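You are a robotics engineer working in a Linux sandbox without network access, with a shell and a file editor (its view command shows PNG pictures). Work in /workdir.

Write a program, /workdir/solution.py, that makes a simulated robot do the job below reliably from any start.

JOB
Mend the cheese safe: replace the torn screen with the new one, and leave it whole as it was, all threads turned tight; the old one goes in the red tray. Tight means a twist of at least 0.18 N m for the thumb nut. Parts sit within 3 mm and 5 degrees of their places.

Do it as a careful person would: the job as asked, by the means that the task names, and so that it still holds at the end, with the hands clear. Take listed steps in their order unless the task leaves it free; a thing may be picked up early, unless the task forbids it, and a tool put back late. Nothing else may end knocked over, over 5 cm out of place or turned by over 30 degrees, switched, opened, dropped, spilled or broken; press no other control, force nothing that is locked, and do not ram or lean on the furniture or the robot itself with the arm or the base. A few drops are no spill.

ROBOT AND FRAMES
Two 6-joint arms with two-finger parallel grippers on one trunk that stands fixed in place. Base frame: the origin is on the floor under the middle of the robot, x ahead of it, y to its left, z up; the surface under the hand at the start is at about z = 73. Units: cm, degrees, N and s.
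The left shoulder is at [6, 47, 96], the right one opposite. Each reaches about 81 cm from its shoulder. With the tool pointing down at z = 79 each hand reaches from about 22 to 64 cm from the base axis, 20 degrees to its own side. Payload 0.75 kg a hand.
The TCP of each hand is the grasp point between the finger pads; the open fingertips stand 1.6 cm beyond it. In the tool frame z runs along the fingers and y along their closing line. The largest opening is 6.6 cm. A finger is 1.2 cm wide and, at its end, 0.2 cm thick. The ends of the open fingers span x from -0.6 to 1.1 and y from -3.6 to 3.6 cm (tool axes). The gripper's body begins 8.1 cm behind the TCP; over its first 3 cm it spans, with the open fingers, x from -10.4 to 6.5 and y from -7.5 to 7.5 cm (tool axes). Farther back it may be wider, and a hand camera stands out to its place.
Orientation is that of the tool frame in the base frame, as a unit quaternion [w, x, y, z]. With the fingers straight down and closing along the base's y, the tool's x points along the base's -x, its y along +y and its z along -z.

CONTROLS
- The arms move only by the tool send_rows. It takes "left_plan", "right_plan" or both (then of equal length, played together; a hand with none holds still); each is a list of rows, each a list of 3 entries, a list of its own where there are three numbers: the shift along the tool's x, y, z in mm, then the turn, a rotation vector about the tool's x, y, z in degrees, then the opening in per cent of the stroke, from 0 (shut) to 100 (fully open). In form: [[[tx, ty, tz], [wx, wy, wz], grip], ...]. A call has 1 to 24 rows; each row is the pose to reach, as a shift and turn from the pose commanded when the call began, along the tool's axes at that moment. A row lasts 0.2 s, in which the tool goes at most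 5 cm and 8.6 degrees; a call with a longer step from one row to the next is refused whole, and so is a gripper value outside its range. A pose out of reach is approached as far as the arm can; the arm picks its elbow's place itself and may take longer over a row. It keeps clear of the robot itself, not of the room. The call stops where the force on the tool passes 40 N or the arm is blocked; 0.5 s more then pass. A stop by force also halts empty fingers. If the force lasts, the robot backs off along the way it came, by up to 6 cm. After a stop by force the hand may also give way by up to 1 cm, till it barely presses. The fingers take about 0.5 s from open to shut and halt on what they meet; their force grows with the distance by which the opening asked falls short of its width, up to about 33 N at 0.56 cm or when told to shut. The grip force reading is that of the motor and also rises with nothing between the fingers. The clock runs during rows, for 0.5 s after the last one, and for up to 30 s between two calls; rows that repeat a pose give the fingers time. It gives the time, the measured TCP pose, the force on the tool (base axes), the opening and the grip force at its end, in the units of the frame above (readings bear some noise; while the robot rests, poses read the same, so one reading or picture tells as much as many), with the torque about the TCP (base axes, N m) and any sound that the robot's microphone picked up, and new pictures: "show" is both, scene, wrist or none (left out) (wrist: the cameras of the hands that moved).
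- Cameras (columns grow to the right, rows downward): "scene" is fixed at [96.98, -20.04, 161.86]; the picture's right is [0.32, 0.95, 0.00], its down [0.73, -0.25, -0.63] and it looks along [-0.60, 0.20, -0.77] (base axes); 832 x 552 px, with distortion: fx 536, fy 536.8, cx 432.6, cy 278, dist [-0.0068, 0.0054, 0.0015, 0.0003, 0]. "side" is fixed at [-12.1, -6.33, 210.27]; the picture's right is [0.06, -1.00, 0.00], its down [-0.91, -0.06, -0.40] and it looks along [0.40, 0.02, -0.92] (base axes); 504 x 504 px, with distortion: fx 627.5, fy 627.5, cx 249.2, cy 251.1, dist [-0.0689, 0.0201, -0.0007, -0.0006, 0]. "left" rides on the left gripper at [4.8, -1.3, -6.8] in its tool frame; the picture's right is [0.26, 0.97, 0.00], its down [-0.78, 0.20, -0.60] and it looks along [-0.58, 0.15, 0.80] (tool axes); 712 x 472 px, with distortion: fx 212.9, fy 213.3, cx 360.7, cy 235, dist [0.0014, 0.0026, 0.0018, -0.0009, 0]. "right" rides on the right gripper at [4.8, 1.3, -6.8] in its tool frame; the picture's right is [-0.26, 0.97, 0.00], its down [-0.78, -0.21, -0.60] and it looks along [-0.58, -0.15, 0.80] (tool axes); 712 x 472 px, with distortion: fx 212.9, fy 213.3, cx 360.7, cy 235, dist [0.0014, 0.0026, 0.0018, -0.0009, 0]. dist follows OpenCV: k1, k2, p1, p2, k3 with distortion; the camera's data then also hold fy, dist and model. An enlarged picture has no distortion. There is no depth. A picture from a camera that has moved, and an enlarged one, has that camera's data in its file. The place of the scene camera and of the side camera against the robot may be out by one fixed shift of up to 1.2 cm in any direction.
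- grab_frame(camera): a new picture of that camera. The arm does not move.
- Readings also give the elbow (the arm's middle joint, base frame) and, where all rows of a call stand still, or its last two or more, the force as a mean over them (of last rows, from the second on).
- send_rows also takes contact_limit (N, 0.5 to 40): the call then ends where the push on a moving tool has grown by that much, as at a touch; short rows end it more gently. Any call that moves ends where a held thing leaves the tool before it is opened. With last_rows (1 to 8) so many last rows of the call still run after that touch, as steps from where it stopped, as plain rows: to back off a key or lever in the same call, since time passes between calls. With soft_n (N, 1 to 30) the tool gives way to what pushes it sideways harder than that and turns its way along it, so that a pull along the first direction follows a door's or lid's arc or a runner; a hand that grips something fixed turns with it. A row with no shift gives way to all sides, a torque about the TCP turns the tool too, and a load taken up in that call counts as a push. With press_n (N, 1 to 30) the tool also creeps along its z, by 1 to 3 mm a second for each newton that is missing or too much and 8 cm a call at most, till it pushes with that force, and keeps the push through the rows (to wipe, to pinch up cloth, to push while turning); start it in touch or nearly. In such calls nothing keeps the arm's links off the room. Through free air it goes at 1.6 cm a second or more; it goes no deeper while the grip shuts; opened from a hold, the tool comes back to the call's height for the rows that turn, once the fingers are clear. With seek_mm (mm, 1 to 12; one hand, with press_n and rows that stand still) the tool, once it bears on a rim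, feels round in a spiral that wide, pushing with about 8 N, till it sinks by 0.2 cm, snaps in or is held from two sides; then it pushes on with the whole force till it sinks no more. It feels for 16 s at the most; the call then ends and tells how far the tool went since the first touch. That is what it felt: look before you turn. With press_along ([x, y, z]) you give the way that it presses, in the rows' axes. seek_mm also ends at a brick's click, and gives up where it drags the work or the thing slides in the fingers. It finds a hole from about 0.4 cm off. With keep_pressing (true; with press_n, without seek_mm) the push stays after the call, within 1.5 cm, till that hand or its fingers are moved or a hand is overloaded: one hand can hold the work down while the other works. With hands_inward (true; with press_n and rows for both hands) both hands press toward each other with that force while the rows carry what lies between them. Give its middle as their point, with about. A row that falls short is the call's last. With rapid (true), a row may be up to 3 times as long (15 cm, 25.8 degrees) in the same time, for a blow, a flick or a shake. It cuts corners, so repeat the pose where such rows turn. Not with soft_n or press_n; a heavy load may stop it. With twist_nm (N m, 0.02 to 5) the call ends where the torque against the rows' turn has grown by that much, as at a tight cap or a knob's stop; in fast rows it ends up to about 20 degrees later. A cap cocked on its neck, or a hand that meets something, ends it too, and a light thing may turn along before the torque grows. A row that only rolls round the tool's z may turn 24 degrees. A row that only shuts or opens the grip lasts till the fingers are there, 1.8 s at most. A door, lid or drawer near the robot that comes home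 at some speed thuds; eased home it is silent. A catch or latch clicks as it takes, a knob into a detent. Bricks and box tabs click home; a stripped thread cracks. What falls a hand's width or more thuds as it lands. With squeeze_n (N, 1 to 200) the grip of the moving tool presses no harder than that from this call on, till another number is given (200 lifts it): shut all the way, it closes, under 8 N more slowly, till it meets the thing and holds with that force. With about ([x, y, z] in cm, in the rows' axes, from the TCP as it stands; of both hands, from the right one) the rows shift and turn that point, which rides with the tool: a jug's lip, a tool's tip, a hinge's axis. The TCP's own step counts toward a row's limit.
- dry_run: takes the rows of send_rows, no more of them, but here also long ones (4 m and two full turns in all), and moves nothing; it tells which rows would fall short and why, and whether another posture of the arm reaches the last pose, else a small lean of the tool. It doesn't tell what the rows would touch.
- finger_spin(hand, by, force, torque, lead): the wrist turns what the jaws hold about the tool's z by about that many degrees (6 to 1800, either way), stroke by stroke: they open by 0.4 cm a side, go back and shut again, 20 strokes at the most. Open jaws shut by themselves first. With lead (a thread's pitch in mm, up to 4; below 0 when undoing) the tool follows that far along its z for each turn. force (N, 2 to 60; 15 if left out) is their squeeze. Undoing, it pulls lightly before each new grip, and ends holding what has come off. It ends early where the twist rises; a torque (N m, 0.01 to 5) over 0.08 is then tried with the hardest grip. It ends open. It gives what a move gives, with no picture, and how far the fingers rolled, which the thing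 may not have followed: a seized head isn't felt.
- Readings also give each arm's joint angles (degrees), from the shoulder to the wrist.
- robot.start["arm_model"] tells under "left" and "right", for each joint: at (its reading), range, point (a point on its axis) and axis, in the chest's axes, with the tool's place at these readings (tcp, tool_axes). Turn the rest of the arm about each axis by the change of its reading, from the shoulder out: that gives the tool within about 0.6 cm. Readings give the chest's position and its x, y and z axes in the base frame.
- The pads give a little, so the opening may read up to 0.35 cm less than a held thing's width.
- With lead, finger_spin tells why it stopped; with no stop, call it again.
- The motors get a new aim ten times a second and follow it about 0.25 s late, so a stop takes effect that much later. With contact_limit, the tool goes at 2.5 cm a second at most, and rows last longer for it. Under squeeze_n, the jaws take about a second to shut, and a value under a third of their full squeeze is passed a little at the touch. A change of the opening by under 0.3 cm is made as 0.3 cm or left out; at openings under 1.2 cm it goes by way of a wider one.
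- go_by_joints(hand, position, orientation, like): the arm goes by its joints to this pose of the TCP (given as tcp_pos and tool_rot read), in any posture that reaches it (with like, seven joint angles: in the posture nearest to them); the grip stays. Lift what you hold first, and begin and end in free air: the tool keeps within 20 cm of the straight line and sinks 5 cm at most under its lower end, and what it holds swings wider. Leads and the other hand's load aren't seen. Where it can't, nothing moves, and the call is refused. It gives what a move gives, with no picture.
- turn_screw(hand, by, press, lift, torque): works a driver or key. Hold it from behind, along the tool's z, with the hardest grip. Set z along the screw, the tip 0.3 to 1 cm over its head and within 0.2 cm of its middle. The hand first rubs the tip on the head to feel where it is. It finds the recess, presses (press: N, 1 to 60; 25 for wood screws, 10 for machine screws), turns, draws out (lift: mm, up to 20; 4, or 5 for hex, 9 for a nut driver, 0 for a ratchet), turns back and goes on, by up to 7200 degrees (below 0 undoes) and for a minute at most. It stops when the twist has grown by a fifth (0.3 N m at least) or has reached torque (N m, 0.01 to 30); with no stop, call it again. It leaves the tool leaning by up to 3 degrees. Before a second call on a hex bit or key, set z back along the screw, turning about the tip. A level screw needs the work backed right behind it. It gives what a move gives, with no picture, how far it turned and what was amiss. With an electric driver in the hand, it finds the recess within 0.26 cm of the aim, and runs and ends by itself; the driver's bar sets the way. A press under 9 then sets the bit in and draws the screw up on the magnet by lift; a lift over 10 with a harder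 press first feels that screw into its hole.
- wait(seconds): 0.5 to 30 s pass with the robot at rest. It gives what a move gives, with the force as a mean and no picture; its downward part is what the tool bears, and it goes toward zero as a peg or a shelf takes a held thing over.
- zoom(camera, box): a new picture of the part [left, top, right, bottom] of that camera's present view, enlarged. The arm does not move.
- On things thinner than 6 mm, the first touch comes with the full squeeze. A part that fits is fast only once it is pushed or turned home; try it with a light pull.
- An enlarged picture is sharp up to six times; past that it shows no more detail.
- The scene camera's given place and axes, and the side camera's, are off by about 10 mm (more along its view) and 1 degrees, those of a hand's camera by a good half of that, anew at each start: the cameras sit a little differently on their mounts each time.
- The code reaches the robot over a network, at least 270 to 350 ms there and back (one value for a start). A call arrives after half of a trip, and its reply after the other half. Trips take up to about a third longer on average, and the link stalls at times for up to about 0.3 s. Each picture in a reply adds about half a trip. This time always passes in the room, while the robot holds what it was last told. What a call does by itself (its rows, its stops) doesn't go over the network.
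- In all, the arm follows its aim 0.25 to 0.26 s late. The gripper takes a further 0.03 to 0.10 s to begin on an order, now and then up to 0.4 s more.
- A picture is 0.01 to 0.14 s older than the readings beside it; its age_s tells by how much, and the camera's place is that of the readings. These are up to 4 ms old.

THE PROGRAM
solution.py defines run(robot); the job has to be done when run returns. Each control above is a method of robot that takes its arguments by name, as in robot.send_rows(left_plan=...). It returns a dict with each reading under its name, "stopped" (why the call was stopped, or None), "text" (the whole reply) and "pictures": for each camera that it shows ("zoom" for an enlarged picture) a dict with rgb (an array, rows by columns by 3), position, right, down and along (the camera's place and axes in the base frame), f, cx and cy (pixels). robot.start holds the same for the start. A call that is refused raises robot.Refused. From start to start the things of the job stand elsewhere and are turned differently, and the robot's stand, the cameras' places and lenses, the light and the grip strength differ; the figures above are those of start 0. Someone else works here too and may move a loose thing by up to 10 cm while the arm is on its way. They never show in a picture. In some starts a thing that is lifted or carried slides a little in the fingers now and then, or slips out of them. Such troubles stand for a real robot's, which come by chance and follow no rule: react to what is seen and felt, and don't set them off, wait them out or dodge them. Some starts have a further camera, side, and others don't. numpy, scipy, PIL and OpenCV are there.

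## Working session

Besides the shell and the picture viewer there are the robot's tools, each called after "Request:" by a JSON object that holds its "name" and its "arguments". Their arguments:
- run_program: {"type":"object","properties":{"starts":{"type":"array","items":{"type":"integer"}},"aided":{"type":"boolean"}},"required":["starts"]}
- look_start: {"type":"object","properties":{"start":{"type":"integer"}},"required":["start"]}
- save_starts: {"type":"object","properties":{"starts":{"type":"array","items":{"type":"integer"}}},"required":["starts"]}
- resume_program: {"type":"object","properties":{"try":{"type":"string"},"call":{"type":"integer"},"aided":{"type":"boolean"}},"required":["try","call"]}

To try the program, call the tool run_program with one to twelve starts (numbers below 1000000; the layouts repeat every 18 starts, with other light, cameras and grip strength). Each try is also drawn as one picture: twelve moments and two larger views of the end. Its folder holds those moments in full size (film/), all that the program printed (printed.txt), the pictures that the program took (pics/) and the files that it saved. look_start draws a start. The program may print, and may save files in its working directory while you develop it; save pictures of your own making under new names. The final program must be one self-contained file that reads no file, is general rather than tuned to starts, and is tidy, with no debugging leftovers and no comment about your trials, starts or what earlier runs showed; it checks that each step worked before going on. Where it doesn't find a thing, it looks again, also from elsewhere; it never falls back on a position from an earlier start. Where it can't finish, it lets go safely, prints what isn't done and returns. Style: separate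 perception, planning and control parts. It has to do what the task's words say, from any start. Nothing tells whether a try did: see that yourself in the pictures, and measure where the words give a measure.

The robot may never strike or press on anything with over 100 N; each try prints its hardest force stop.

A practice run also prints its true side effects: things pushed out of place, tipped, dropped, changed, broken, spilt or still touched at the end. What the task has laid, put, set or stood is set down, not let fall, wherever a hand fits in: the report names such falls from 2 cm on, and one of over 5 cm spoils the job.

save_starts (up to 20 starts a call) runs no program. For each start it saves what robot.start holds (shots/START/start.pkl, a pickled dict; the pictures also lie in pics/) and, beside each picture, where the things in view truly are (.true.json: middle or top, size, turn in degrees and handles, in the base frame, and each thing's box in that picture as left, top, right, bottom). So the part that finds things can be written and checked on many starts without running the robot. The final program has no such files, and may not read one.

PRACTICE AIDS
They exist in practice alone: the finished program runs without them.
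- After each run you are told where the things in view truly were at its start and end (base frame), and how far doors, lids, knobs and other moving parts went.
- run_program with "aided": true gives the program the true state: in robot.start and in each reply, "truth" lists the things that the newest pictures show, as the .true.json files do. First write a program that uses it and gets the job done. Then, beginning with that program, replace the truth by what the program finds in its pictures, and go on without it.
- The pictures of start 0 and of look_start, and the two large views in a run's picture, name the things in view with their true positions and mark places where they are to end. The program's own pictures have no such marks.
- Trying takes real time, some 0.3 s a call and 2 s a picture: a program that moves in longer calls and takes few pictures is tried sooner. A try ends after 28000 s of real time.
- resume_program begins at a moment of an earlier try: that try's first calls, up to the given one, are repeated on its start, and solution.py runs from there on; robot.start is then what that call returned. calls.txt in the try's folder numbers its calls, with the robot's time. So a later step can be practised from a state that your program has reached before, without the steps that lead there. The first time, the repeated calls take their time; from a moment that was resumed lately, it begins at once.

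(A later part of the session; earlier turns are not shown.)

View /workdir/runs/033_start100/film.png

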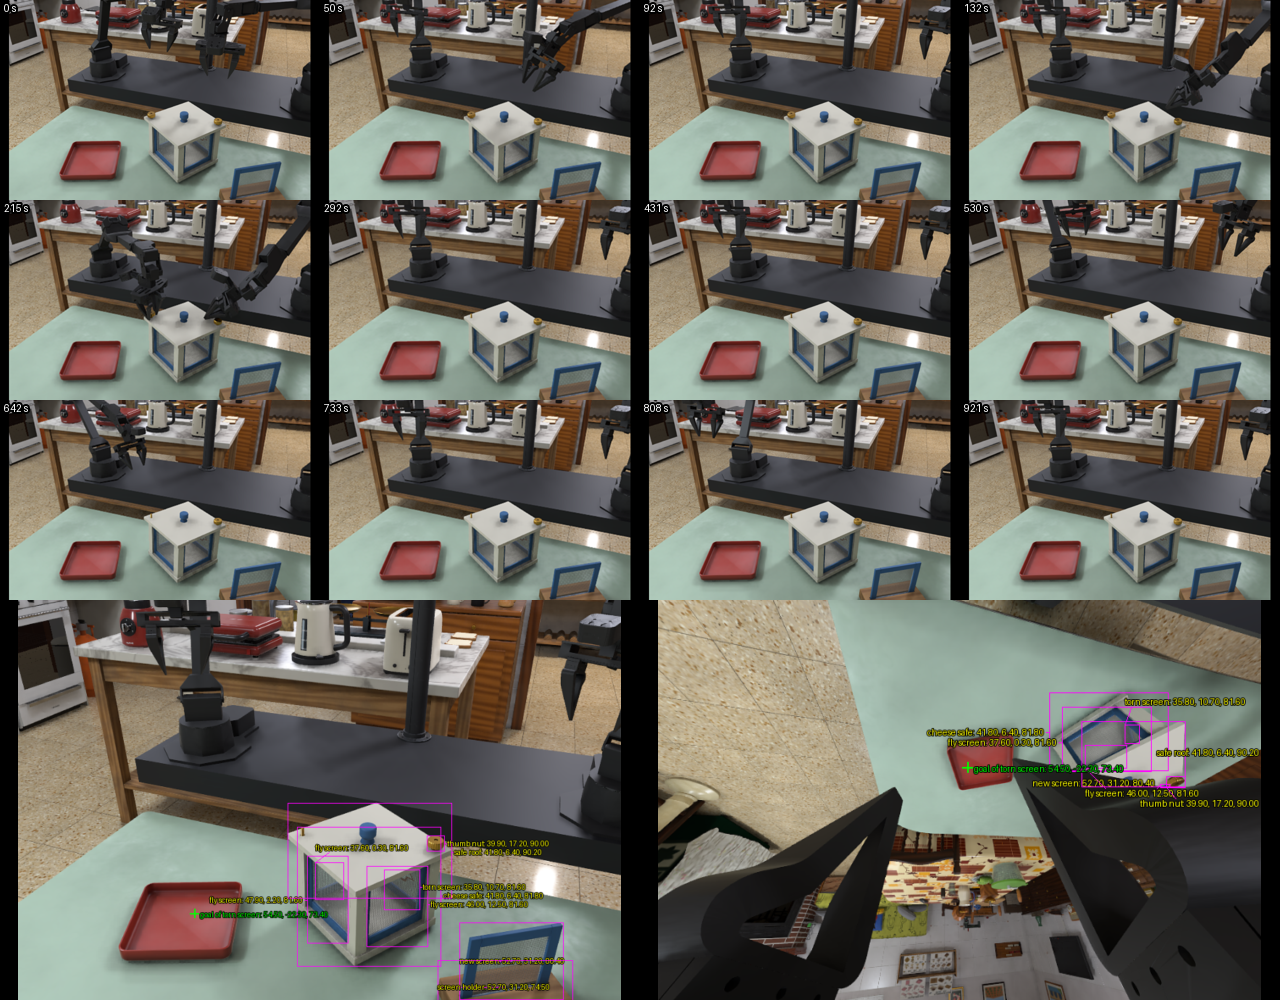

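View /workdir/runs/033_start101/film.png

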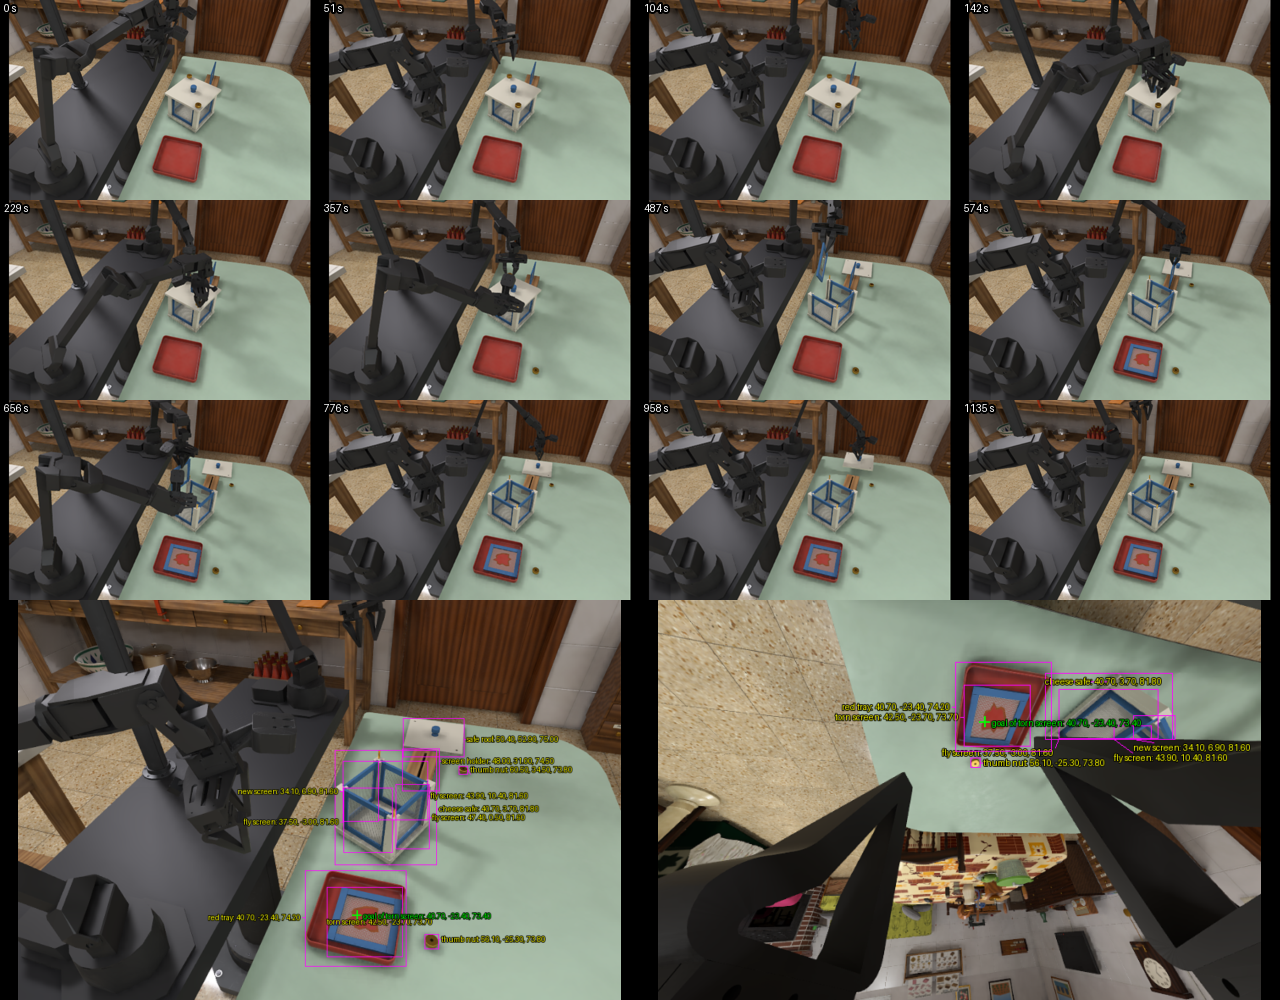

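```bash
cd /workdir && cat src/i_job.py
```

```text
# ======================================================================== the job

class Job(Crew):
    """The steps of the mending, in their order. Each can be taken up again from wherever it was broken off."""
    TOUR = [(0, 20, 0, 16), (35, 25, 60, 14), (0, 10, 130, 13), (-35, 25, 0, 14), (0, 15, -70, 13),
            (0, 15, -130, 13), (0, 35, 0, 15)]
    NUTS = ("first nut", "second nut")
    TIGHT, FIRM = 0.18, 0.5
    FALLEN = (2, 2, 0.6, 8, 8, 12)

    def __init__(self, robot):
        super().__init__(robot)
        self.slot, self.studs, self.lost = None, {}, {}
        self.undone = dict.fromkeys(self.NUTS, 0.0)

    def steps(self):
        first, second = self.NUTS
        return [("find the safe", self.find_safe), ("find the new screen and the tray", self.find_rest),
                ("take off the first nut", self.take_off, first), ("take off the second nut", self.take_off, second),
                ("take off the roof", self.take_off_roof), ("pull out the torn screen", self.pull_screen),
                ("lay the torn screen in the tray", self.lay_screen), ("put in the new screen", self.put_in_screen),
                ("put the roof back", self.put_on_roof),
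                ("screw the second nut back on", self.screw_on, second),
                ("screw the first nut back on", self.screw_on, first), ("draw the hands clear", self.retire)]

    def mend(self):
        """Do the steps, as far as they can be done. Returns the titles of those that were not."""
        steps, undone = self.steps(), []
        for index, (title, step, *args) in enumerate(steps):
            try:
                self.attempt(step, *args)
            except Trouble as trouble:
                print(f"Could not {title}: {trouble}.")
                self.let_go()
                if (step not in (self.lay_screen, self.screw_on) or self.parent("torn screen") == "safe"
                        or any(arm.loaded for arm in self.arms.values())):
                    return undone + [title for title, *_ in steps[index:]]
                undone.append(title)
        return undone

    def parent(self, name):
        return self.world.things[name].parent

    # -------------------------------------------------------------------- setbacks

    def attempt(self, step, *args):
        """Do a step; after a setback, get clear, find what has gone astray and do it again."""
        for tries_left in range(4, -1, -1):
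            try:
                for name in list(self.lost):
                    self.find_again(name)
                return step(*args)
            except Trouble as trouble:
                NOTE("SETBACK", repr(trouble))
                self.take_stock(trouble)
                if not tries_left:
                    raise

    def take_stock(self, trouble):
        """Note what has slipped from a hand or has been moved, and get the hands clear."""
        world, reply = self.world, self.robot.wait(seconds=0.5)
        self.plan.setbacks += 1
        if isinstance(trouble, Moved) and self.parent(trouble.name) not in OTHER:
            self.lost.update({name: world.pose(name) for name in (world.root(trouble.name), trouble.name)})
        for side, arm in self.arms.items():
            arm.take_in(reply)
            if arm.empty or not arm.loaded:
                arm.loaded = False
                for name in world.held(side):
                    self.lost[name] = world.pose(name)
                    world.put(name, "table", self.AWAY, np.zeros(6))
        for side in OTHER:
            with suppress(Trouble):
                self.withdraw(side)

    def seats(self, name):
        """The places in other things where a part may sit."""
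        if name in self.studs:
            return [("safe", self.studs[name] @ shift(z=THREAD))]
        if name == "roof":
            return [("safe", ROOF_SEAT)]
        if name in ("torn screen", "new screen"):
            return [("safe", SLOTS[self.slot])] + [("holder", HOLDER_SLOT)] * (name == "new screen")
        return []

    def sits(self, name, parent, seat):
        """Whether two views show a part in a seat."""
        world = self.world
        world.put(name, parent, seat, (0.1, 0.1, 0.3, 1, 1, 0.3))
        seen = [world.observe(picture, name, search=True) for picture in islice(self.views(name), 2)]
        x, y, z = (inv(seat) @ world.within(parent, name))[:3, 3]
        return bool(seen) and all(seen) and max(abs(x), abs(y), z) < 0.45

    def find_again(self, name):
        """Find a thing that has been moved or has slipped from a hand."""
        world, last = self.world, self.lost[name]
        seats = [(parent, seat) for parent, seat in self.seats(name)
                 if norm((world.pose(parent) @ seat - last)[:2, 3]) < 12]
        if name == "holder":
            world.forget("new screen")
            self.find_holder(near(last[:3, 3], 30))
        elif not any(self.sits(name, *seat) for seat in seats):
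            self.find_near(name, inv(world.pose("table")) @ last)
        NOTE("found", name, self.parent(name), step_of(world.pose(name)), tilt(world.pose(name)))
        del self.lost[name]

    def find_near(self, name, last):
        """Search round a thing's last pose over the table. A part may also have fallen on the safe."""
        world, shape = self.world, self.world.shape(name)
        areas, spread, level = {0: near(last[:3, 3], 45)}, on_table(2, 5), 0
        if name not in ("safe", "tray"):
            areas[ROOF_TOP], spread = near(world.pose("safe")[:3, 3], 10), self.FALLEN
            level = world.ground(last[:3, 3], name)
        roofed = name == "safe" and "roof" in world.things and self.parent("roof") == "safe"
        try:
            self.find(name, ROOFED_SAFE if roofed else shape, areas, spread, [footing(last, shape, level)])
        finally:
            world.reshape(name, shape)
        pose = world.within("table", name)
        if shape is NUT:
            pose = levelled(pose) if tilt(pose) < 20 else pose
        elif shape is not SCREEN:
            pose = pose @ frame(rot_z(90 * round((heading(last[:3, 0]) - heading(pose[:3, 0])) / 90)))
        world.put(name, "table", pose, np.divide(spread, 10), pivot=footing(pose, shape, pose[2, 3]))

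    def let_go(self):
        """Put down what the hands hold and draw them clear, as far as that can be done."""
        self.lost.clear()
        for side in OTHER:
            for name in self.world.held(side):
                with suppress(Trouble):
                    self.park(name)
        for side in OTHER:
            with suppress(Trouble):
                self.retire(side)

    # -------------------------------------------------------------------- looking round

    def find_safe(self):
        """Find the safe, and learn the arms' and cameras' errors by looking at it from many sides."""
        world = self.world
        self.find("safe", SHUT_SAFE, {0: AHEAD})
        for side in self.plan.by_distance(world.pose("safe")[:3, 3]):
            self.retire(OTHER[side])
            for index, (swing, lean, roll, distance) in enumerate(self.TOUR):
                middle = apply(world.pose("safe"), (0, 0, ROOF_TOP))
                picture = self.regard(side, middle, distance, bearings=[self.plan.bearing(side, middle) + swing],
                                      leans=range(lean, 58, 3), rolls=[roll])
                if picture:
                    if index == 0:
                        world.balance(picture)
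                    if index in (0, 3):
                        world.observe(picture, side)
                    if not world.observe(picture, "safe", search=index < 3):
                        self.confirm(picture, "safe")
        self.retire()
        for camera in set(world.cameras) - set(OTHER):
            picture = self.look(camera)
            world.observe(picture, "safe", search=True)
            world.balance(picture)
        world.reshape("safe", ROOFED_SAFE)
        self.studs = dict(zip(self.NUTS, sorted(STUDS, key=lambda stud: -min(
            norm((world.pose("safe") @ stud)[:3, 3] - arm.shoulder) for arm in world.arms.values()))))
        for nut, stud in self.studs.items():
            world.put(nut, "safe", stud, (0.08, 0.08, 0.02, 0, 0, 0), NUT)

    def find_holder(self, area):
        self.find("holder", FULL_HOLDER, {0: area})
        self.world.reshape("holder", HOLDER)
        self.world.put("new screen", "holder", HOLDER_SLOT, (0.1, 0.1, 0.05, 0, 1.5, 0.3), SCREEN)

    def find_rest(self):
        """Find the new screen and the tray, and set aside some of the bare table for the roof."""
        world = self.world
        area = AHEAD & ~near(world.pose("safe")[:3, 3], 11)
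        world.forget("new screen")
        self.find_holder(area)
        self.find("tray", TRAY, {0: area})
        self.retire()
        for camera in set(world.cameras) - set(OTHER):
            picture = self.look(camera)
            for name in ("tray", "holder", "new screen"):
                world.observe(picture, name, search=name != "new screen")
        self.plan.bare = bare_table(self.survey())
        world.put("roof", "safe", ROOF_SEAT, np.zeros(6), ROOF)
        hold = self.plan.upright_hold(knob_grip, "roof", self.roof_parking, self.NUTS)
        world.forget("roof")
        if hold is None:
            raise Trouble("there is no room on the table for the roof")
        place = inv(world.pose("table")) @ hold[-1]
        world.put("room for the roof", "table", place, np.zeros(6), Shape([], ROOF.bulk, []))

    # -------------------------------------------------------------------- loose parts

    def take(self, name, grip, goal, width):
        """Take a round part in a grip that can bring it to a goal. Returns the hand and the goal's place."""
        if self.parent(name) in OTHER:
            self.park(name)
        for _ in range(5):
            hold = tilt(self.world.pose(name)) < 20 and self.plan.upright_hold(grip, name, goal)
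            if hold:
                side, yaw, lean, place = hold
                NOTE("take", name, side, yaw, lean)
                self.lift(side, name, lambda pose: unturned(pose) @ grip(yaw, lean), width)
                return side, place
            if name in self.NUTS:
                self.stand_up(name)
            elif goal != self.roof_parking:
                self.move_roof()
        raise Trouble(f"neither hand can take the {name}")

    def park(self, name):
        """Put a held thing on the bare table: upright if the hand can do that, else as it hangs."""
        world, side, shape = self.world, self.parent(name), self.world.shape(name)
        self.feel(side, name)
        for rest in (shape.rests[0], resting(shape.bulk, world.pose(name)[:3, :3])):
            place = self.plan.parking(side, name, world.within(name, side), rest)
            if place is not None:
                self.set_down(side, name, place)
                return self.confirm(self.look(side), name)
        raise Trouble(f"there is no room on the table for the {name}")

    def stand_up(self, nut):
        """Move a nut that lies awkwardly to a handy place, turning it upright as far as one go allows."""
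        side, yaw, lean, place = self.plan.righting(nut)
        NOTE("right", nut, side, yaw, lean, tilt(self.world.pose(nut)), tilt(place))
        self.lift(side, nut, lambda pose: lying_nut_grip(pose, yaw, lean), NUT_WIDTH)
        self.set_down(side, nut, place)
        self.lost[nut] = self.world.pose(nut)
        self.find_again(nut)

    # -------------------------------------------------------------------- nuts

    def height(self, nut):
        """How far a nut stands over the roof."""
        return self.world.within("safe", nut)[2, 3] - ROOF_TOP

    def begin_strokes(self, nut):
        """Bring one hand round a nut, with the other bearing on the roof so that the safe stays put."""
        world, plan = self.world, self.plan.strokes(nut)
        NOTE("plan", plan.side, plan.lean, plan.yaws[0], plan.yaws[-1])
        helper = self.arms[OTHER[plan.side]]
        self.retire(plan.side)
        helper.open_to(0)
        self.travel(helper.side, shift(z=4) @ world.pose("safe") @ plan.helper)
        self.confirm(self.look(helper.side), "safe")
        helper.go(shift(z=0.8) @ world.pose("safe") @ plan.helper, 1.0)
        self.steady(plan)
        self.approach(plan.side, nut, lambda _: self.on_nut(nut, plan, np.median(plan.yaws)), 4.0)
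        return plan

    def steady(self, plan):
        self.arms[OTHER[plan.side]].go(shift(z=-1.0) @ self.world.pose("safe") @ plan.helper, 0.3, free=False)

    def end_strokes(self, plan):
        self.arms[OTHER[plan.side]].rise(3, 0.8, free=False)
        self.retire(OTHER[plan.side])

    def on_nut(self, nut, plan, yaw):
        return shift(*self.world.pose(nut)[:3, 3]) @ nut_grip(yaw, plan.lean, self.height(nut))

    def swing(self, nut, plan, last):
        """Let go of a nut and go round it with open fingers, then see where it stands."""
        arm, pace, middle = self.arms[plan.side], 8 if plan.lean else 20, np.median(plan.yaws)
        first = middle + wrap(heading(arm.pose[:3, 1]) - 90 - middle)
        arm.open_to(4.0)
        yaws = np.linspace(first, last, int(abs(last - first) / pace) + 2)[1:]
        arm.send(arm.commands_for([self.on_nut(nut, plan, yaw) for yaw in yaws], 1.2 * pace), rapid=True, show="wrist")
        self.world.belief.loosen(nut, (0.01, 0.01, 0.1, 0, 0, 0))
        self.confirm(self.world.picture(plan.side, arm.reply["pictures"][plan.side]), nut)
        arm.settle(self.on_nut(nut, plan, last), 0.25, 0.25, 3)

    def stroke(self, nut, plan, first, last, home, press=0.0, **guard):
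        """Take hold of a nut and turn it along its thread, steering it towards the place where it belongs."""
        arm, pace = self.arms[plan.side], 8 if plan.lean else 20
        self.swing(nut, plan, first)
        stray = (home - self.world.pose(nut)[:3, 3]) * (1, 1, 0)
        stray = stray * 0.45 / max(norm(stray), 0.45) - press * UP
        poses = [shift(*stray * min(1, 3 * share) + UP * PITCH * share * (last - first) / 360)
                 @ self.on_nut(nut, plan, first + share * (last - first))
                 for share in np.linspace(0, 1, int(abs(last - first) / pace) + 2)[1:]]
        commands = [arm.command] + arm.commands_for(poses, 1.2 * pace)
        arm.send(commands + commands[-1:], [0.0] * (len(commands) + 1), False, rapid=True, **guard)
        NOTE("stroke", nut, round(self.height(nut), 2), stray, arm.twist, arm.reading("force"), arm.opening)
        if arm.opening < NUT_WIDTH / 2:
            raise Moved(nut)

    def take_off(self, nut):
        world = self.world
        if self.parent(nut) == "safe":
            plan = self.begin_strokes(nut)
            arm, home = self.arms[plan.side], world.pose(nut)[:3, 3]
            while self.undone[nut] < THREAD + 0.3 * PITCH or self.height(nut) < THREAD / 2:
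                if self.undone[nut] > 3 * THREAD:
                    raise Trouble(f"the {nut} does not come loose")
                self.stroke(nut, plan, plan.yaws[0], plan.yaws[-1], home)
                self.undone[nut] += PITCH * np.ptp(plan.yaws) / 360
            self.undone[nut] = THREAD - PITCH
            self.swing(nut, plan, np.median(plan.yaws))
            self.grasp(plan.side, nut, NUT_WIDTH)
            arm.draw_up(1.8, 0.3)
            arm.go(self.plan.overhead(plan.side, arm.pose, arm.pose[2, 3] + 3), 1.0)
            self.end_strokes(plan)
        if self.parent(nut) in OTHER:
            self.park(nut)
        if world.ground(world.pose(nut)[:3, 3], nut) > 0:
            self.stand_up(nut)

    def put_on(self, nut):
        world, stud = self.world, nut + " stud"

        def goal(side, grip, spare):
            top = world.pose(stud)[:3, 3] + (0, 0, THREAD)
            yaws = self.plan.bearing(side, top) - heading(-grip[:3, 0]) + np.array([0, -20, 20, -40, 40])
            return self.plan.setting(side, grip, [frame(rot_z(yaw), top) for yaw in yaws], 2.5, [nut, stud], spare)

        if self.parent(nut) != "safe":
            world.put(stud, "safe", self.studs[nut], (0.1, 0.1, 0, 0, 0, 0), STUD)
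            side, place = self.take(nut, nut_grip, goal, NUT_WIDTH)
            turn = (inv(world.pose("safe")) @ place)[:3, :3]

            def over_stud(height):
                return frame(turn, apply(world.within("safe", stud), (0, 0, height)))

            self.present(side, nut, over_stud(STUD_TOP - ROOF_TOP))
            self.fit_in(side, nut, over_stud(STUD_TOP - ROOF_TOP), NUT_FITTING)
            self.push_home(side, nut, over_stud(THREAD))
            self.arms[side].open_to(4.2)
            world.put(nut, "safe", unturned(over_stud(THREAD)), (0.08, 0.08, 0.1, 0, 0, 0))
            self.arms[side].rise(4, 1.0)
            if not world.observe(self.look(side), nut):
                raise Moved(nut)
        world.forget(stud)

    def nip(self, nut, plan, friction):
        """Turn a seated nut on in small steps with the hardest grip, till that slips. Returns each step's twist."""
        arm, first, twists = self.arms[plan.side], plan.yaws[-1], []
        self.swing(nut, plan, first)
        arm.shut()
        for yaw in first - np.arange(5, min(np.ptp(plan.yaws), 46), 5):
            arm.send(arm.commands_for([self.on_nut(nut, plan, yaw)]) * 2, free=False)
            twists.append((arm.twist - friction) / np.cos(np.radians(plan.lean)))
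            if sum(twist > self.FIRM for twist in twists) == 2 or twists[-1] < max(twists) - 0.1 > 0.1:
                break
        NOTE("nip", nut, self.height(nut), friction, np.array(twists), plan.lean)
        return twists

    def run_down(self, nut, plan, home, frictions):
        """Turn a nut on by one stroke. Returns whether it met its seat; if not, the stroke tells of the friction."""
        arm, press = self.arms[plan.side], 0.3 * (self.height(nut) > THREAD - 1.5 * PITCH)
        try:
            self.stroke(nut, plan, plan.yaws[-1], plan.yaws[0], home, press, twist_nm=0.12)
        except Stopped:
            if "torque" not in arm.reply["stopped"]:
                raise
            self.steady(plan)
            return True
        if arm.twist > np.median(frictions) + 0.1 and self.height(nut) < 2 * PITCH:
            return True
        frictions.append(arm.twist)
        return False

    def screw_on(self, nut):
        """Put a nut on and turn it down. One reading of the twist is unsure, so it has to stay high over many steps."""
        self.put_on(nut)
        plan = self.begin_strokes(nut)
        home, frictions, nips = self.world.pose(nut)[:3, 3], [0.17], []

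        def steps_over(level):
            return sum(twist > level for twists in nips for twist in twists)

        while steps_over(self.TIGHT + 0.01) < 16 and steps_over(self.FIRM) < 4:
            if len(frictions) * np.ptp(plan.yaws) > 720 * THREAD / PITCH or len(nips) > 24:
                raise Trouble(f"the {nut} does not get tight")
            if (nips and max(nips[-1]) > self.TIGHT / 2) or self.run_down(nut, plan, home, frictions):
                nips.append(self.nip(nut, plan, np.median(frictions)))
        self.swing(nut, plan, np.median(plan.yaws))
        self.arms[plan.side].rise(4, 1.0)
        self.end_strokes(plan)
        if self.height(nut) > THREAD / 2:
            raise Trouble(f"the {nut} has seized above the roof")

    # -------------------------------------------------------------------- roof

    def roof_parking(self, side, grip, _):
        return self.plan.parking(side, "roof", grip)

    def move_roof(self):
        """Bring the roof to a handy place on the table."""
        side, place = self.take("roof", knob_grip, self.roof_parking, KNOB_WIDTH)
        self.world.belief.loosen("safe", on_table(0.2, 1))
        self.set_down(side, "roof", place)
        self.confirm(self.look(side), "roof")

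    def take_off_roof(self):
        world = self.world
        if "roof" not in world.things:
            world.forget("room for the roof")
            world.put("roof", "safe", ROOF_SEAT, (0.05, 0.05, 0.01, 0, 0, 0.3), ROOF)
            world.reshape("safe", open_safe())
        if self.parent("roof") in OTHER:
            self.park("roof")
        if self.parent("roof") == "safe" or world.ground(world.pose("roof")[:3, 3], "roof") > 0:
            self.move_roof()

    def put_on_roof(self):
        world = self.world

        def goal(side, grip, spare):
            bearing = self.plan.bearing(side, world.pose("safe")[:3, 3])
            places = [world.pose("safe") @ ROOF_SEAT @ frame(rot_z(turn)) for turn in (0, 180)]
            places.sort(key=lambda place: abs(wrap(heading(-(place @ grip)[:3, 0]) - bearing)))
            return self.plan.setting(side, grip, places, 3.5, ["roof"], spare)

        if self.parent("roof") != "safe":
            side, place = self.take("roof", knob_grip, goal, KNOB_WIDTH)
            seat = ROOF_SEAT @ frame(rot_z(180 * round(heading((inv(world.pose("safe")) @ place)[:3, 0]) / 180)))
            mouth = shift(z=STUD_TOP - POST_TOP) @ seat
            self.present(side, "roof", mouth)
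            self.fit_in(side, "roof", mouth, ROOF_FITTING)
            self.push_home(side, "roof", seat)
            self.arms[side].open_to(4.6)
            world.put("roof", "safe", seat, (0.1, 0.1, 0.1, 0.5, 0.5, 0.5))
            self.arms[side].rise(3, 1.0)
            self.confirm(self.look(side), "roof")
            NOTE("seated", step_of(inv(seat) @ world.within("safe", "roof")))
        world.forget("roof")
        world.reshape("safe", ROOFED_SAFE)
        world.belief.loosen("safe", on_table(0.15, 0.6))

    # -------------------------------------------------------------------- screens

    def find_tear(self):
        """Look at the screens, the nearest first, till one shows a tear from two sides."""
        world = self.world
        for slot in sorted(range(4), key=lambda slot: (world.pose("safe") @ SLOTS[slot])[0, 3]):
            areas = []
            for swing in (-25, 25):
                mesh = world.pose("safe") @ SLOTS[slot] @ shift(z=8)
                facing = heading(mesh[:3, 0] * np.sign(mesh[0, 0] + 1e-6))
                for side in self.plan.by_distance(mesh[:3, 3]):
                    self.retire(OTHER[side])
                    picture = self.regard(side, mesh[:3, 3], 15, bearings=[facing + swing, facing + 180 + swing],
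                                          leans=(25, 15, 35, 45))
                    if picture:
                        self.confirm(picture, "safe")
                        areas.append(tear_area(world, picture, slot))
                        break
            NOTE("tear", slot, np.array(areas))
            if areas and min(areas) > 0.8:
                return slot
        raise Trouble("no screen shows a tear")

    def pull_screen(self):
        world, name = self.world, "torn screen"
        if self.slot is None:
            self.slot = self.find_tear()
            world.reshape("safe", open_safe(self.slot))
            world.put(name, "safe", SLOTS[self.slot], (0.04, 0.04, 0.03, 0, 0, 0), SCREEN)
        if self.parent(name) != "safe":
            return
        for side in self.plan.by_distance(world.pose("tray")[:3, 3])[::-1]:
            grip = self.plan.screen_hold(side, [self.plan.slot_stand(self.slot)])
            if grip is not None:
                break
        else:
            raise Trouble("neither hand can pull the torn screen out")
        self.draw_out(side, name, grip, SCREEN_LIFT)

    def draw_out(self, side, name, grip, height):
        """Take a standing screen by its top bar and draw it up out of its grooves."""
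        self.retire(OTHER[side])
        self.approach(side, name, lambda pose: pose @ grip, 3.0)
        self.grasp(side, name, SCREEN_THICK)
        self.arms[side].draw_up(height, 0.7 if height > 5 else 0.5)
        self.feel(side, name)

    def pick_up_flat(self, name):
        side, grip = self.plan.flat_hold(name)
        self.lift(side, name, lambda pose: shift(z=-0.2) @ pose @ grip, SCREEN_BAR)

    def pass_over(self, name, grips):
        """Pass a screen from the hand that holds it to the other, which takes it in one of some grips."""
        world, giver = self.world, self.arms[self.parent(name)]
        taker = self.arms[OTHER[giver.side]]
        place, grip = self.plan.handover(giver.side, world.within(name, giver.side), grips)
        self.retire(taker.side)
        self.travel(giver.side, self.holding(giver.side, name, place))
        self.feel(giver.side, name)
        taker.open_to(4.0)
        self.travel(taker.side, world.pose(name) @ grip @ shift(z=-7))
        world.track_held(name, [self.look(side) for side in (giver.side, taker.side, "scene")])
        for depth in (3, 0):
            taker.go(world.pose(name) @ grip @ shift(z=-depth), 1.0)
            world.observe(self.look(taker.side), name)
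        taker.settle(world.pose(name) @ grip, 0.15, 0.15, 3)
        self.grasp(taker.side, name, SCREEN_THICK)
        giver.open_to(4.0)
        giver.go(giver.pose @ shift(z=-5), 1.0)
        self.retire(giver.side)
        if grip[2, 3] < 3:
            world.hold(name, taker.side, world.within(taker.side, name) @ UPSIDE_DOWN, World.IN_HAND)

    def ready(self, name, use, grips):
        """Pass a screen between the hands till `use` has a plan for a hand and its grip. Returns hand and plan.

        `grips` gives the grips in which a hand may take it over.
        """
        if self.parent(name) not in OTHER:
            self.pick_up_flat(name)
        for _ in range(4):
            side = self.parent(name)
            self.feel(side, name)
            plan = use(side, self.world.within(name, side))
            if plan is not None:
                return side, plan
            self.pass_over(name, grips(OTHER[side]))
        raise Trouble(f"no grip on the {name} will do")

    def in_tray(self, name):
        middle = apply(self.world.within("tray", name), (0, 0, SCREEN_TALL / 2))
        return self.parent(name) == "table" and abs(middle).max() < 3

    def lay_screen(self):
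        world, name = self.world, "torn screen"
        self.pull_screen()
        if self.in_tray(name):
            return
        for _ in range(2):
            side, (entry, path) = self.ready(name, self.plan.laying, lambda _: SIDE_GRIPS)
            self.travel(side, entry[0])
            self.confirm(self.look(side), "tray")
        arm = self.arms[side]
        for pose, pace in zip(entry[1:], (1.0, 0.5, 0.3)):
            arm.go(pose, pace, free=pace == 1.0)
        arm.open_to(4.0)
        self.lost[name] = world.pose("tray") @ ON_ITS_BACK
        world.put(name, "table", self.AWAY, np.zeros(6))
        arm.follow(path, free=False)
        self.find_again(name)
        if not self.in_tray(name):
            raise Trouble("the torn screen has missed the tray")

    def put_in_screen(self):
        world, name = self.world, "new screen"

        def grips(taker):
            best, grip = self.plan.entry_hold(self.slot, name, (taker, OTHER[taker]))
            return [grip, UPSIDE_DOWN @ grip] if best == taker else SIDE_GRIPS

        if self.parent(name) == "holder":
            side, grip = self.plan.entry_hold(self.slot, name, self.plan.by_distance(world.pose(name)[:3, 3]))
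            NOTE("hold", side, step_of(grip))
            self.draw_out(side, name, grip, 3)
            self.withdraw(side)
        if self.parent(name) != "safe":
            side, end = self.ready(name, partial(self.plan.entry, self.slot), grips)
            mouth = shift(z=POST_TOP - end[2, 3]) @ end
            self.present(side, name, mouth, 2.0)
            self.fit_in(side, name, mouth, SCREEN_FITTING)
            self.push_home(side, name, end)
            self.arms[side].open_to(2.5)
            seat = shift(z=SLOTS[self.slot][2, 3] - end[2, 3]) @ end
            world.put(name, "safe", seat, (0.05, 0.05, 0.4, 0, 0, 0))
            self.arms[side].rise(5, 1.0)
            self.confirm(self.look(side), name)
            NOTE("seated", step_of(inv(seat) @ world.within("safe", name)))
        world.forget(name)
        world.reshape("safe", open_safe())


def run(robot):
    undone = Job(robot).mend()
    print("Not done: " + "; ".join(undone) + "." if undone else "The cheese safe is mended.")
```

```bash
cd /workdir && cat src/g_control.py src/h_crew.py
```

```text
# ======================================================================== control

class Stopped(Trouble):
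    """The robot ended a move early."""


class Arm:
    """Takes one hand to true poses, making up for its joints' offsets, sag and friction.

    A joint comes to rest at its aim, plus its sag, less what it sticks. The sag, the sticking and the pose that
    the robot takes as commanded are only roughly known, and are learnt from every move through free air.
    """
    STICK = np.array([0.2, 0.7, 0.48, 0.11, 0.1, 0.26])
    SAG_DOUBT = np.full(6, 0.22)

    def __init__(self, robot, world, side):
        self.robot, self.world, self.side, self.kinematics = robot, world, side, world.arms[side]
        self.habits, self.grip, self.loaded, self.partner = Belief(), 100.0, False, None
        self.habits.reset("sag", self.SAG_DOUBT)
        self.habits.reset("stick", 0.2 * self.STICK)
        self.take_in(robot.start)
        self.guess_command()

    def take_in(self, reply):
        self.reply = reply
        joints = self.reading("joint angles")[Kinematics.JOINTS]
        self.world.moved_to(self.side, self.kinematics.refined(joints, self.reading("tcp_pos")))
        self.world.openings[self.side] = self.opening

    def reading(self, name):
        return np.array(self.reply[f"{self.side}_{name}"])

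    @property
    def pose(self):
        return self.world.pose(self.side)

    @property
    def joints(self):
        return self.world.joints[self.side]

    @property
    def opening(self):
        return float(self.reading("opening"))

    @property
    def empty(self):
        return self.opening < 0.15

    @property
    def twist(self):
        """The torque that the wrist's last joint bears, with its friction."""
        return -float(self.reading("wrist_torque") @ self.pose[:3, 2])

    @property
    def stick(self):
        return self.STICK + self.habits.of("stick")

    def guess_command(self):
        """Begin anew from the readings, where the robot has moved the commanded pose by itself."""
        self.command, self.way = self.kinematics.forward(self.joints - self.kinematics.sag(self.joints)), np.zeros(6)
        self.pivot = shift(*self.command[:3, 3])
        self.habits.reset("command", (0.4, 0.4, 0.6, 0.6, 0.6, 0.6))

    def learn(self, travel):
        keep = np.full(6, np.exp(-abs(travel).max() / 12))
        self.habits.fade("sag", keep, self.SAG_DOUBT)
        self.habits.fade("stick", keep ** 0.25, 0.2 * self.STICK)
        self.habits.loosen("command", np.full(6, 0.015))
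        tool, jacobian = self.kinematics.jacobian(self.joints)
        levers = np.eye(6)
        levers[:3, 3:] = np.radians(np.cross(np.eye(3), tool[:3, 3] - self.pivot[:3, 3])).T
        sag = self.kinematics.sag(self.joints) + self.habits.of("sag")
        miss = self.joints - (self.kinematics.inverse(self.command) + sag - self.way * self.stick)
        noise = np.where((abs(travel) > 0.03) & (abs(self.way) > 0.9), 0.18, 0.1 + 3 * self.STICK)
        self.habits.measure(np.hstack([np.eye(6), -np.diag(self.way), np.linalg.solve(jacobian, levers)]), miss, noise)
        self.command = self.pivot @ nudge(self.habits.of("command")) @ inv(self.pivot) @ self.command
        self.habits.mean[self.habits.slots["command"]] = 0

    def send(self, commands, grips=None, free=True, **options):
        """Play commanded poses as rows. `free` tells that the hand touches nothing fixed."""
        grips, before = [self.grip] * len(commands) if grips is None else grips, self.joints
        for first in range(0, len(commands), 24):
            batch = list(zip(commands, grips))[first:first + 24]
            steps = [step_of(inv(self.command) @ command) for command, _ in batch]
            rows = [[(10 * step[:3]).tolist(), step[3:].tolist(), float(grip)] for step, (_, grip) in zip(steps, batch)]
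            try:
                self.take_in(self.robot.send_rows(**{self.side + "_plan": rows}, **options))
            except self.robot.Refused as refusal:
                raise Trouble(f"the robot refused a move: {refusal}") from refusal
            self.command, self.grip = batch[-1]
            if self.reply["stopped"]:
                self.partner.take_in(self.reply)
                for arm in (self, self.partner):
                    arm.guess_command()
                raise Stopped(f"the {self.side} arm {self.reply['stopped']}")
            if self.loaded and self.empty:
                raise Stopped(f"the {self.side} hand has lost what it held")
        if free and abs(self.joints - before).max() > 0.1:
            self.learn(self.joints - before)

    def joints_for(self, pose):
        """The readings that the joints give when the hand truly is at `pose`."""
        return self.kinematics.inverse(pose) - self.world.offsets(self.side)

    def rows_to(self, last, command, widest=8.4):
        step = step_of(inv(last) @ command)
        count = int(max(norm(step[:3]) / 4.8, norm(step[3:]) / widest)) + 1
        return [blend(last, command, (row + 1) / count) for row in range(count)]

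    def commands_for(self, poses, widest=8.4):
        """The commands that take the hand through true poses, each joint led by what it sticks."""
        commands, joints = [self.command], self.joints
        for pose in poses:
            ahead = self.joints_for(pose)
            if not self.kinematics.manages(pose, ahead):
                raise Trouble(f"the {self.side} arm cannot take the pose that is needed")
            self.way, joints = np.clip(self.way + 8 * (ahead - joints), -1, 1), ahead
            sag = self.kinematics.sag(ahead) + self.habits.of("sag") * np.exp(-abs(ahead - self.joints).max() / 12)
            commands += self.rows_to(commands[-1], self.kinematics.forward(ahead - sag + self.way * self.stick), widest)
        return commands[1:]

    def follow(self, poses, **options):
        """Go through poses, easing into the last one."""
        before = poses[-2] if len(poses) > 1 else self.pose
        if norm(step_of(inv(before) @ poses[-1]) / (1, 1, 1, 3, 3, 3)) > 0.8:
            poses = poses[:-1] + [blend(before, poses[-1], share) for share in (0.55, 0.88, 1)]
        self.send(self.commands_for(poses), **options)

    def go(self, pose, pace=2.0, **options):
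        """A straight move, at `pace` cm a row at the most."""
        start = self.pose
        step = step_of(inv(start) @ pose)
        count = int(max(norm(step[:3]) / pace, norm(step[3:]) / 6.8)) + 1
        self.follow([blend(start, pose, (row + 1) / count) for row in range(count)], **options)

    def rise(self, height, pace=2.0, **options):
        self.go(shift(z=height) @ self.pose, pace, **options)

    def draw_up(self, height, pace):
        """Lift something out of its seat, making up for its weight."""
        target = shift(z=height) @ self.pose
        self.go(target, pace, free=False)
        self.settle(target, 0.3, 0.25)

    def settle(self, pose, across=0.07, upright=0.15, rounds=5):
        """Correct what friction has left of a move through free air."""
        for _ in range(rounds):
            error = pose[:3, 3] - self.pose[:3, 3]
            if norm(error[:2]) < across and abs(error[2]) < upright and norm(turn_of(pose @ inv(self.pose))) < 0.7:
                break
            short = self.joints_for(pose) - self.joints
            short *= abs(short) > 0.05
            way = np.where(short, np.sign(short), self.way)
            aim = self.kinematics.inverse(self.command) + 0.9 * short + 0.8 * (way - self.way) * self.stick
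            self.way = way
            self.send(self.rows_to(self.command, self.kinematics.forward(aim)), free=False)

    def make_up(self, aim, borne=0.0):
        """Lead the next moves by most of what the hand has missed a pose by, but for the height that it is borne up."""
        miss = self.joints - self.joints_for(shift(z=borne) @ aim)
        self.habits.mean[self.habits.slots["sag"]] += 0.7 * np.clip(miss, -1.5, 1.5)

    def open_to(self, opening):
        grip, self.loaded = min(100.0, 100 * opening / WIDEST), False
        if abs(grip - self.grip) > 1:
            self.send([self.command], [grip], free=False)

    def shut(self):
        self.send([self.command] * 3, [0.0] * 3, free=False)


class Moved(Trouble):
    """A thing is not where it was last seen."""

    def __init__(self, name):
        super().__init__(f"the {name} is not where it was")
        self.name = name


def on_table(across, turn):
    """The spread of a pose that is free only in the table's plane."""
    return across, across, 0, 0, 0, turn


class Crew:
    """Both arms with their eyes: getting about, finding things, taking them and putting them down."""
    AWAY = shift(z=-100)
    DRAGGED = (1.3, 1.3, 1.3, 8, 8, 8)

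    def __init__(self, robot):
        self.robot, self.world = robot, World(robot.start)
        self.plan = Planner(self.world)
        self.arms = {side: Arm(robot, self.world, side) for side in OTHER}
        self.watchers = []
        for side, arm in self.arms.items():
            arm.partner = self.arms[OTHER[side]]

    def look(self, camera):
        return self.world.picture(camera, self.robot.grab_frame(camera=camera)["pictures"][camera])

    def travel(self, side, pose):
        if norm(step_of(inv(pose) @ self.arms[side].pose) / (1, 1, 1, 4, 4, 4)) > 1.5:
            path = self.plan.route(side, pose)
            if path is None:
                raise Trouble(f"there is no clear way for the {side} arm")
            self.arms[side].follow(path)

    def retire(self, *sides, swing=0):
        """Bring hands to rest, the empty ones wide open, so that their cameras see the most."""
        for side in sides or OTHER:
            self.travel(side, self.plan.rest(side, swing))
            if not self.arms[side].loaded:
                self.arms[side].open_to(WIDEST)

    def withdraw(self, side):
        """Let go of anything that is not being carried, and draw the hand up clear of everything."""
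        arm = self.arms[side]
        if not arm.loaded and arm.grip == 0 and not arm.empty:
            arm.open_to(arm.opening + 1.5)
        way = self.plan.way_out(side)
        if norm(way[:3, 3] - arm.pose[:3, 3]) > 1:
            arm.go(way, 0.7, free=False)

    def regard(self, side, target, distance, **ways):
        """Point a hand's camera at a place. Returns its picture, or None if the arm cannot get there."""
        path = self.plan.view(side, target, distance, **ways)
        if path is None:
            return None
        self.arms[side].follow(path)
        return self.look(side)

    # -------------------------------------------------------------------- finding things

    def survey(self, swing=0):
        """Pictures of the whole table from all cameras."""
        self.retire(swing=swing)
        return [Survey(self.world, self.look(camera)) for camera in self.world.cameras]

    def find(self, name, shape, areas, spread=on_table(2, 5), hints=()):
        """Search for a thing at any hinted places, then in the areas that are given for some levels."""
        self.world.put(name, "table", self.AWAY, np.zeros(6), shape)
        if any(self.inspect(name, place, spread) for place in hints):
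            return
        for swing in (0, 25, -25):
            for place in likely_places(self.survey(swing), shape, areas)[:3]:
                if self.inspect(name, place, spread):
                    return
                areas = {level: area & ~near(place[:3, 3], 3) for level, area in areas.items()}
        raise Trouble(f"the {name} was not found")

    def views(self, name):
        """Pictures of a thing from close by, from one side after another."""
        world, (half, height) = self.world, extent(self.world.shape(name))
        leans = np.roll(range(10, 61, 5), -4 * (world.shape(name) is NUT))
        for swing in (0, 40, -40, 75):
            pose = world.pose(name)
            middle = apply(pose, (0, 0, height * (0.85 if tilt(pose) < 20 else 0.5)))
            sides = sorted(self.plan.by_distance(middle), key=lambda side: self.arms[side].loaded)
            for side, distance in product(sides, (8, 14, 24)):
                self.retire(OTHER[side])
                bearings = [self.plan.bearing(side, middle) + turn for turn in (swing, -swing, swing / 2, 0)]
                picture = self.regard(side, middle, distance + half, bearings=bearings, leans=leans)
                if picture:
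                    yield picture
                    break

    def inspect(self, name, place, spread):
        """Whether a thing is at or near a place. It has to lie the same way in two views in a row."""
        world, shape, level, before = self.world, self.world.shape(name), place[2, 3], None
        world.put(name, "table", place @ shape.rests[0], spread)
        for picture in self.views(name):
            if before is None:
                places = [Survey(world, picture, name).best_place(shape, near(place[:3, 3], 12), level)[1], place]
                world.put(name, "table", places[0] @ shape.rests[0], spread)
                if picture.camera not in world.gains:
                    world.balance(picture)
            else:
                places = [footing(before, shape, level)]
            places = [world.landed(each, name) for each in places]
            guesses = [("table", each @ rest, spread, shape, each, True) for each in places for rest in shape.rests]
            seen, = world.choose(name, [picture], [(True,)] * (before is not None) + guesses, 0.7 + (shape is NUT))
            if not seen or seen.share < 0.6:
                break
            if before is not None and alike(before, world.within("table", name), shape):
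                return True
            before = world.within("table", name)
        world.put(name, "table", self.AWAY, np.zeros(6))
        return False

    def confirm(self, picture, name):
        """Make sure that a thing is where it should be, and learn from it and from what it stands on."""
        world, root = self.world, self.world.root(name)
        for slack, search in ((on_table(0.12, 0.8), False), (on_table(0.8, 4), True)):
            world.belief.loosen(root, np.multiply(slack, world.belief.spread(root) > 0))
            fits = [world.observe(picture, each, search=search) for each in dict.fromkeys((root, name))]
            if fits[-1] or (search and root == "safe" and fits[0] and fits[0].count > 80):
                return
        raise Moved(root)

    # -------------------------------------------------------------------- taking and putting

    def approach(self, side, name, grip, opening):
        """Bring an open hand down round a thing. `grip` gives the hand's pose from the thing's."""
        arm = self.arms[side]

        def target(height=0.0):
            return shift(z=height) @ grip(self.world.pose(name))

        arm.open_to(opening)
        self.travel(side, self.plan.overhead(side, target(), target(7)[2, 3]))
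        self.confirm(self.look(side), name)
        arm.go(target(2.8), 1.5)
        self.confirm(self.look(side), name)
        arm.go(target(), 0.7)
        self.confirm(self.look(side), name)
        arm.settle(target(), 0.15, 0.15, 3)

    def grasp(self, side, name, width):
        arm = self.arms[side]
        arm.shut()
        NOTE("grasp", name, side, arm.opening, arm.reading("grip_force"))
        if not width - 0.45 < arm.opening < width + 0.25:
            arm.open_to(width + 2)
            raise Moved(name)
        arm.loaded = True
        self.world.hold(name, side, self.world.within(side, name), (0.15, 0.2, 0.15, 1.5, 1.5, 1.5))
        self.world.observe(self.look(side), name)
        self.world.belief.loosen(side + " play", World.JOINT_PLAY)

    def lift(self, side, name, grip, width):
        """Take a thing and lift it clear. `grip` gives the hand's pose from the thing's."""
        arm = self.arms[side]
        self.retire(OTHER[side])
        self.approach(side, name, grip, width + 2)
        self.grasp(side, name, width)
        arm.draw_up(Planner.LIFT, 0.4)
        self.feel(side, name)
        arm.go(self.plan.overhead(side, arm.pose, arm.pose[2, 3] + 2), 1.0)

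    def feel(self, side, name):
        """See how a held thing lies in the hand, a screen also from afar. Returns the hand's picture."""
        cameras = [side] + ["scene"] * (self.world.shape(name) is SCREEN)
        pictures = [self.look(camera) for camera in cameras]
        self.world.track_held(name, pictures)
        return pictures[0]

    def holding(self, side, name, place):
        """The hand's pose that puts what it holds at `place`."""
        return place @ self.world.within(name, side)

    def set_down(self, side, name, place):
        """Put what a hand holds on the table, and draw the hand up."""
        arm, world, shape = self.arms[side], self.world, self.world.shape(name)
        NOTE("park", name, place[:3, 3])
        self.retire(OTHER[side])
        self.travel(side, shift(z=6) @ self.holding(side, name, place))
        self.feel(side, name)
        arm.go(shift(z=1.2) @ self.holding(side, name, place), 1.2)
        self.feel(side, name)
        arm.go(shift(z=-0.15) @ self.holding(side, name, place), 0.3, free=False)
        place = footing(world.within("table", name), shape, 0)
        arm.open_to(arm.opening + 2)
        world.put(name, "table", place @ shape.rests[0], on_table(0.3, 2 * (shape is not NUT)), pivot=place)
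        arm.rise(6, 1.0)

    # -------------------------------------------------------------------- fitting things into the safe

    def watch(self, side, name):
        """See how a held thing stands on the safe, and return its pose there."""
        world, pictures = self.world, [self.look(camera) for camera in (side, *self.watchers)]
        for picture in pictures[:-1]:
            world.observe(picture, "safe")
        self.confirm(pictures[-1], "safe")
        world.track_held(name, pictures)
        for picture in pictures * (name + " stud" in world.things):
            world.observe(picture, name + " stud")
        return world.within("safe", name)

    def over_safe(self, side, name, place, height=0.0):
        """The hand's pose that puts what it holds at some height over a place on the safe."""
        return shift(z=height) @ self.holding(side, name, self.world.pose("safe") @ place)

    def present(self, side, name, place, outside=0.0):
        """Bring a held thing over a place on the safe, and the other hand to where it can look on."""
        world, watcher, half = self.world, OTHER[side], max(extent(self.world.shape(name))[0], 4)
        beside = shift(*outside * place[:2, 3] / max(norm(place[:2, 3]), 1)) @ place
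        above, self.watchers = self.over_safe(side, name, beside), []
        self.travel(side, self.plan.overhead(side, above, above[2, 3] + 3))
        self.feel(side, name)
        for swing in (-35, 35):
            middle = (world.pose("safe") @ place)[:3, 3] - (0, 0, 0.4 * half)
            bearings = [self.plan.bearing(watcher, middle) + turn for turn in (swing, swing / 2, 0)]
            path = self.plan.view(watcher, middle, 9 + 1.2 * half, bearings, (60, 50, 40))
            if path:
                self.arms[watcher].follow(path)
                self.watchers = [watcher]
                self.watch(side, name)
        for stop in (beside, place)[not outside:]:
            self.arms[side].go(self.over_safe(side, name, stop, 1.4), 0.6)
            self.watch(side, name)

    def coax(self, side, name, places):
        """Take a held thing through poses on the safe. Returns the hand's last aim."""
        poses = [self.plan.swung(side, self.over_safe(side, name, place), -0.8, 12) for place in places]
        self.arms[side].send(self.arms[side].commands_for(poses), free=False)
        return poses[-1]

    def fit_in(self, side, name, mouth, fitting):
        """Feel a held part into the mouth of its place, one end after the other, each in ever lower sweeps."""
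        def offsets():
            return apply(inv(mouth) @ self.world.within("safe", name), fitting.ends) - fitting.ends

        def within_reach(end):
            tilted = mouth @ with_ends(fitting, sweep(fitting, end, False, 0.6, 0)[-1])
            return self.plan.reaches(side, [self.over_safe(side, name, tilted)], spare=-0.4)

        heights, lead, entered, level = (0.6, 0.3, -0.1, -0.35, -0.55), self.plan.setbacks % 2, False, 0
        stood = self.world.pose("safe")
        for count in range(45):
            lead = next((end for end in (lead, 1 - lead) if entered or within_reach(end)), None)
            if lead is None:
                raise Trouble(f"the {name} lies too far askew in the hand")
            aims, first = sweep(fitting, lead, entered, heights[level], count), offsets()
            first[:, 2] = np.maximum(first[:, 2], aims[0, :, 2])
            aim = self.coax(side, name, [mouth @ with_ends(fitting, ends) for ends in (first, first, *aims)])
            self.watch(side, name)
            height = offsets()[(lead + entered) % 2, 2]
            NOTE("felt", name, lead, entered, heights[level], (offsets() - aims[-1]).ravel())
            self.arms[side].make_up(aim, max(height - heights[level], 0) * (-0.28 < height < 0.25))
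            NOTE("ends", offsets().ravel())
            low, astray = offsets()[:, 2] < -0.28, (abs(offsets()[:, :2]) > fitting.slack).any(1)
            inside = low & ~astray
            if inside.all():
                return
            if abs(offsets()).max() > 2.6 or norm(step_of(inv(stood) @ self.world.pose("safe")) / self.DRAGGED) > 1:
                break
            if inside.any() != entered or (low & astray).any():
                entered, level = inside.any(), int(not (low & astray).any())
            else:
                level = (level + 1) % len(heights)
                lead = lead if level else 1 - lead
            lead = int(inside.argmax()) if entered else lead
        raise Trouble(f"the {name} would not go into its place")

    def push_home(self, side, name, seat):
        """Slide a part that has entered its place down to its seat, in stages."""
        height = (inv(seat) @ self.world.within("safe", name))[2, 3]
        stages = np.linspace(height, -0.3, int(height / 3.2) + 2)
        for top, bottom in zip(stages, stages[1:]):
            self.coax(side, name, raised(seat, *np.linspace(top, bottom, 10)[1:]))
            found = inv(seat) @ self.watch(side, name)
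            NOTE("pushed", bottom, step_of(found), self.arms[side].reading("force"))
            if found[2, 3] > max(bottom + 0.9, 0.35):
                raise Trouble(f"the {name} has jammed")
```

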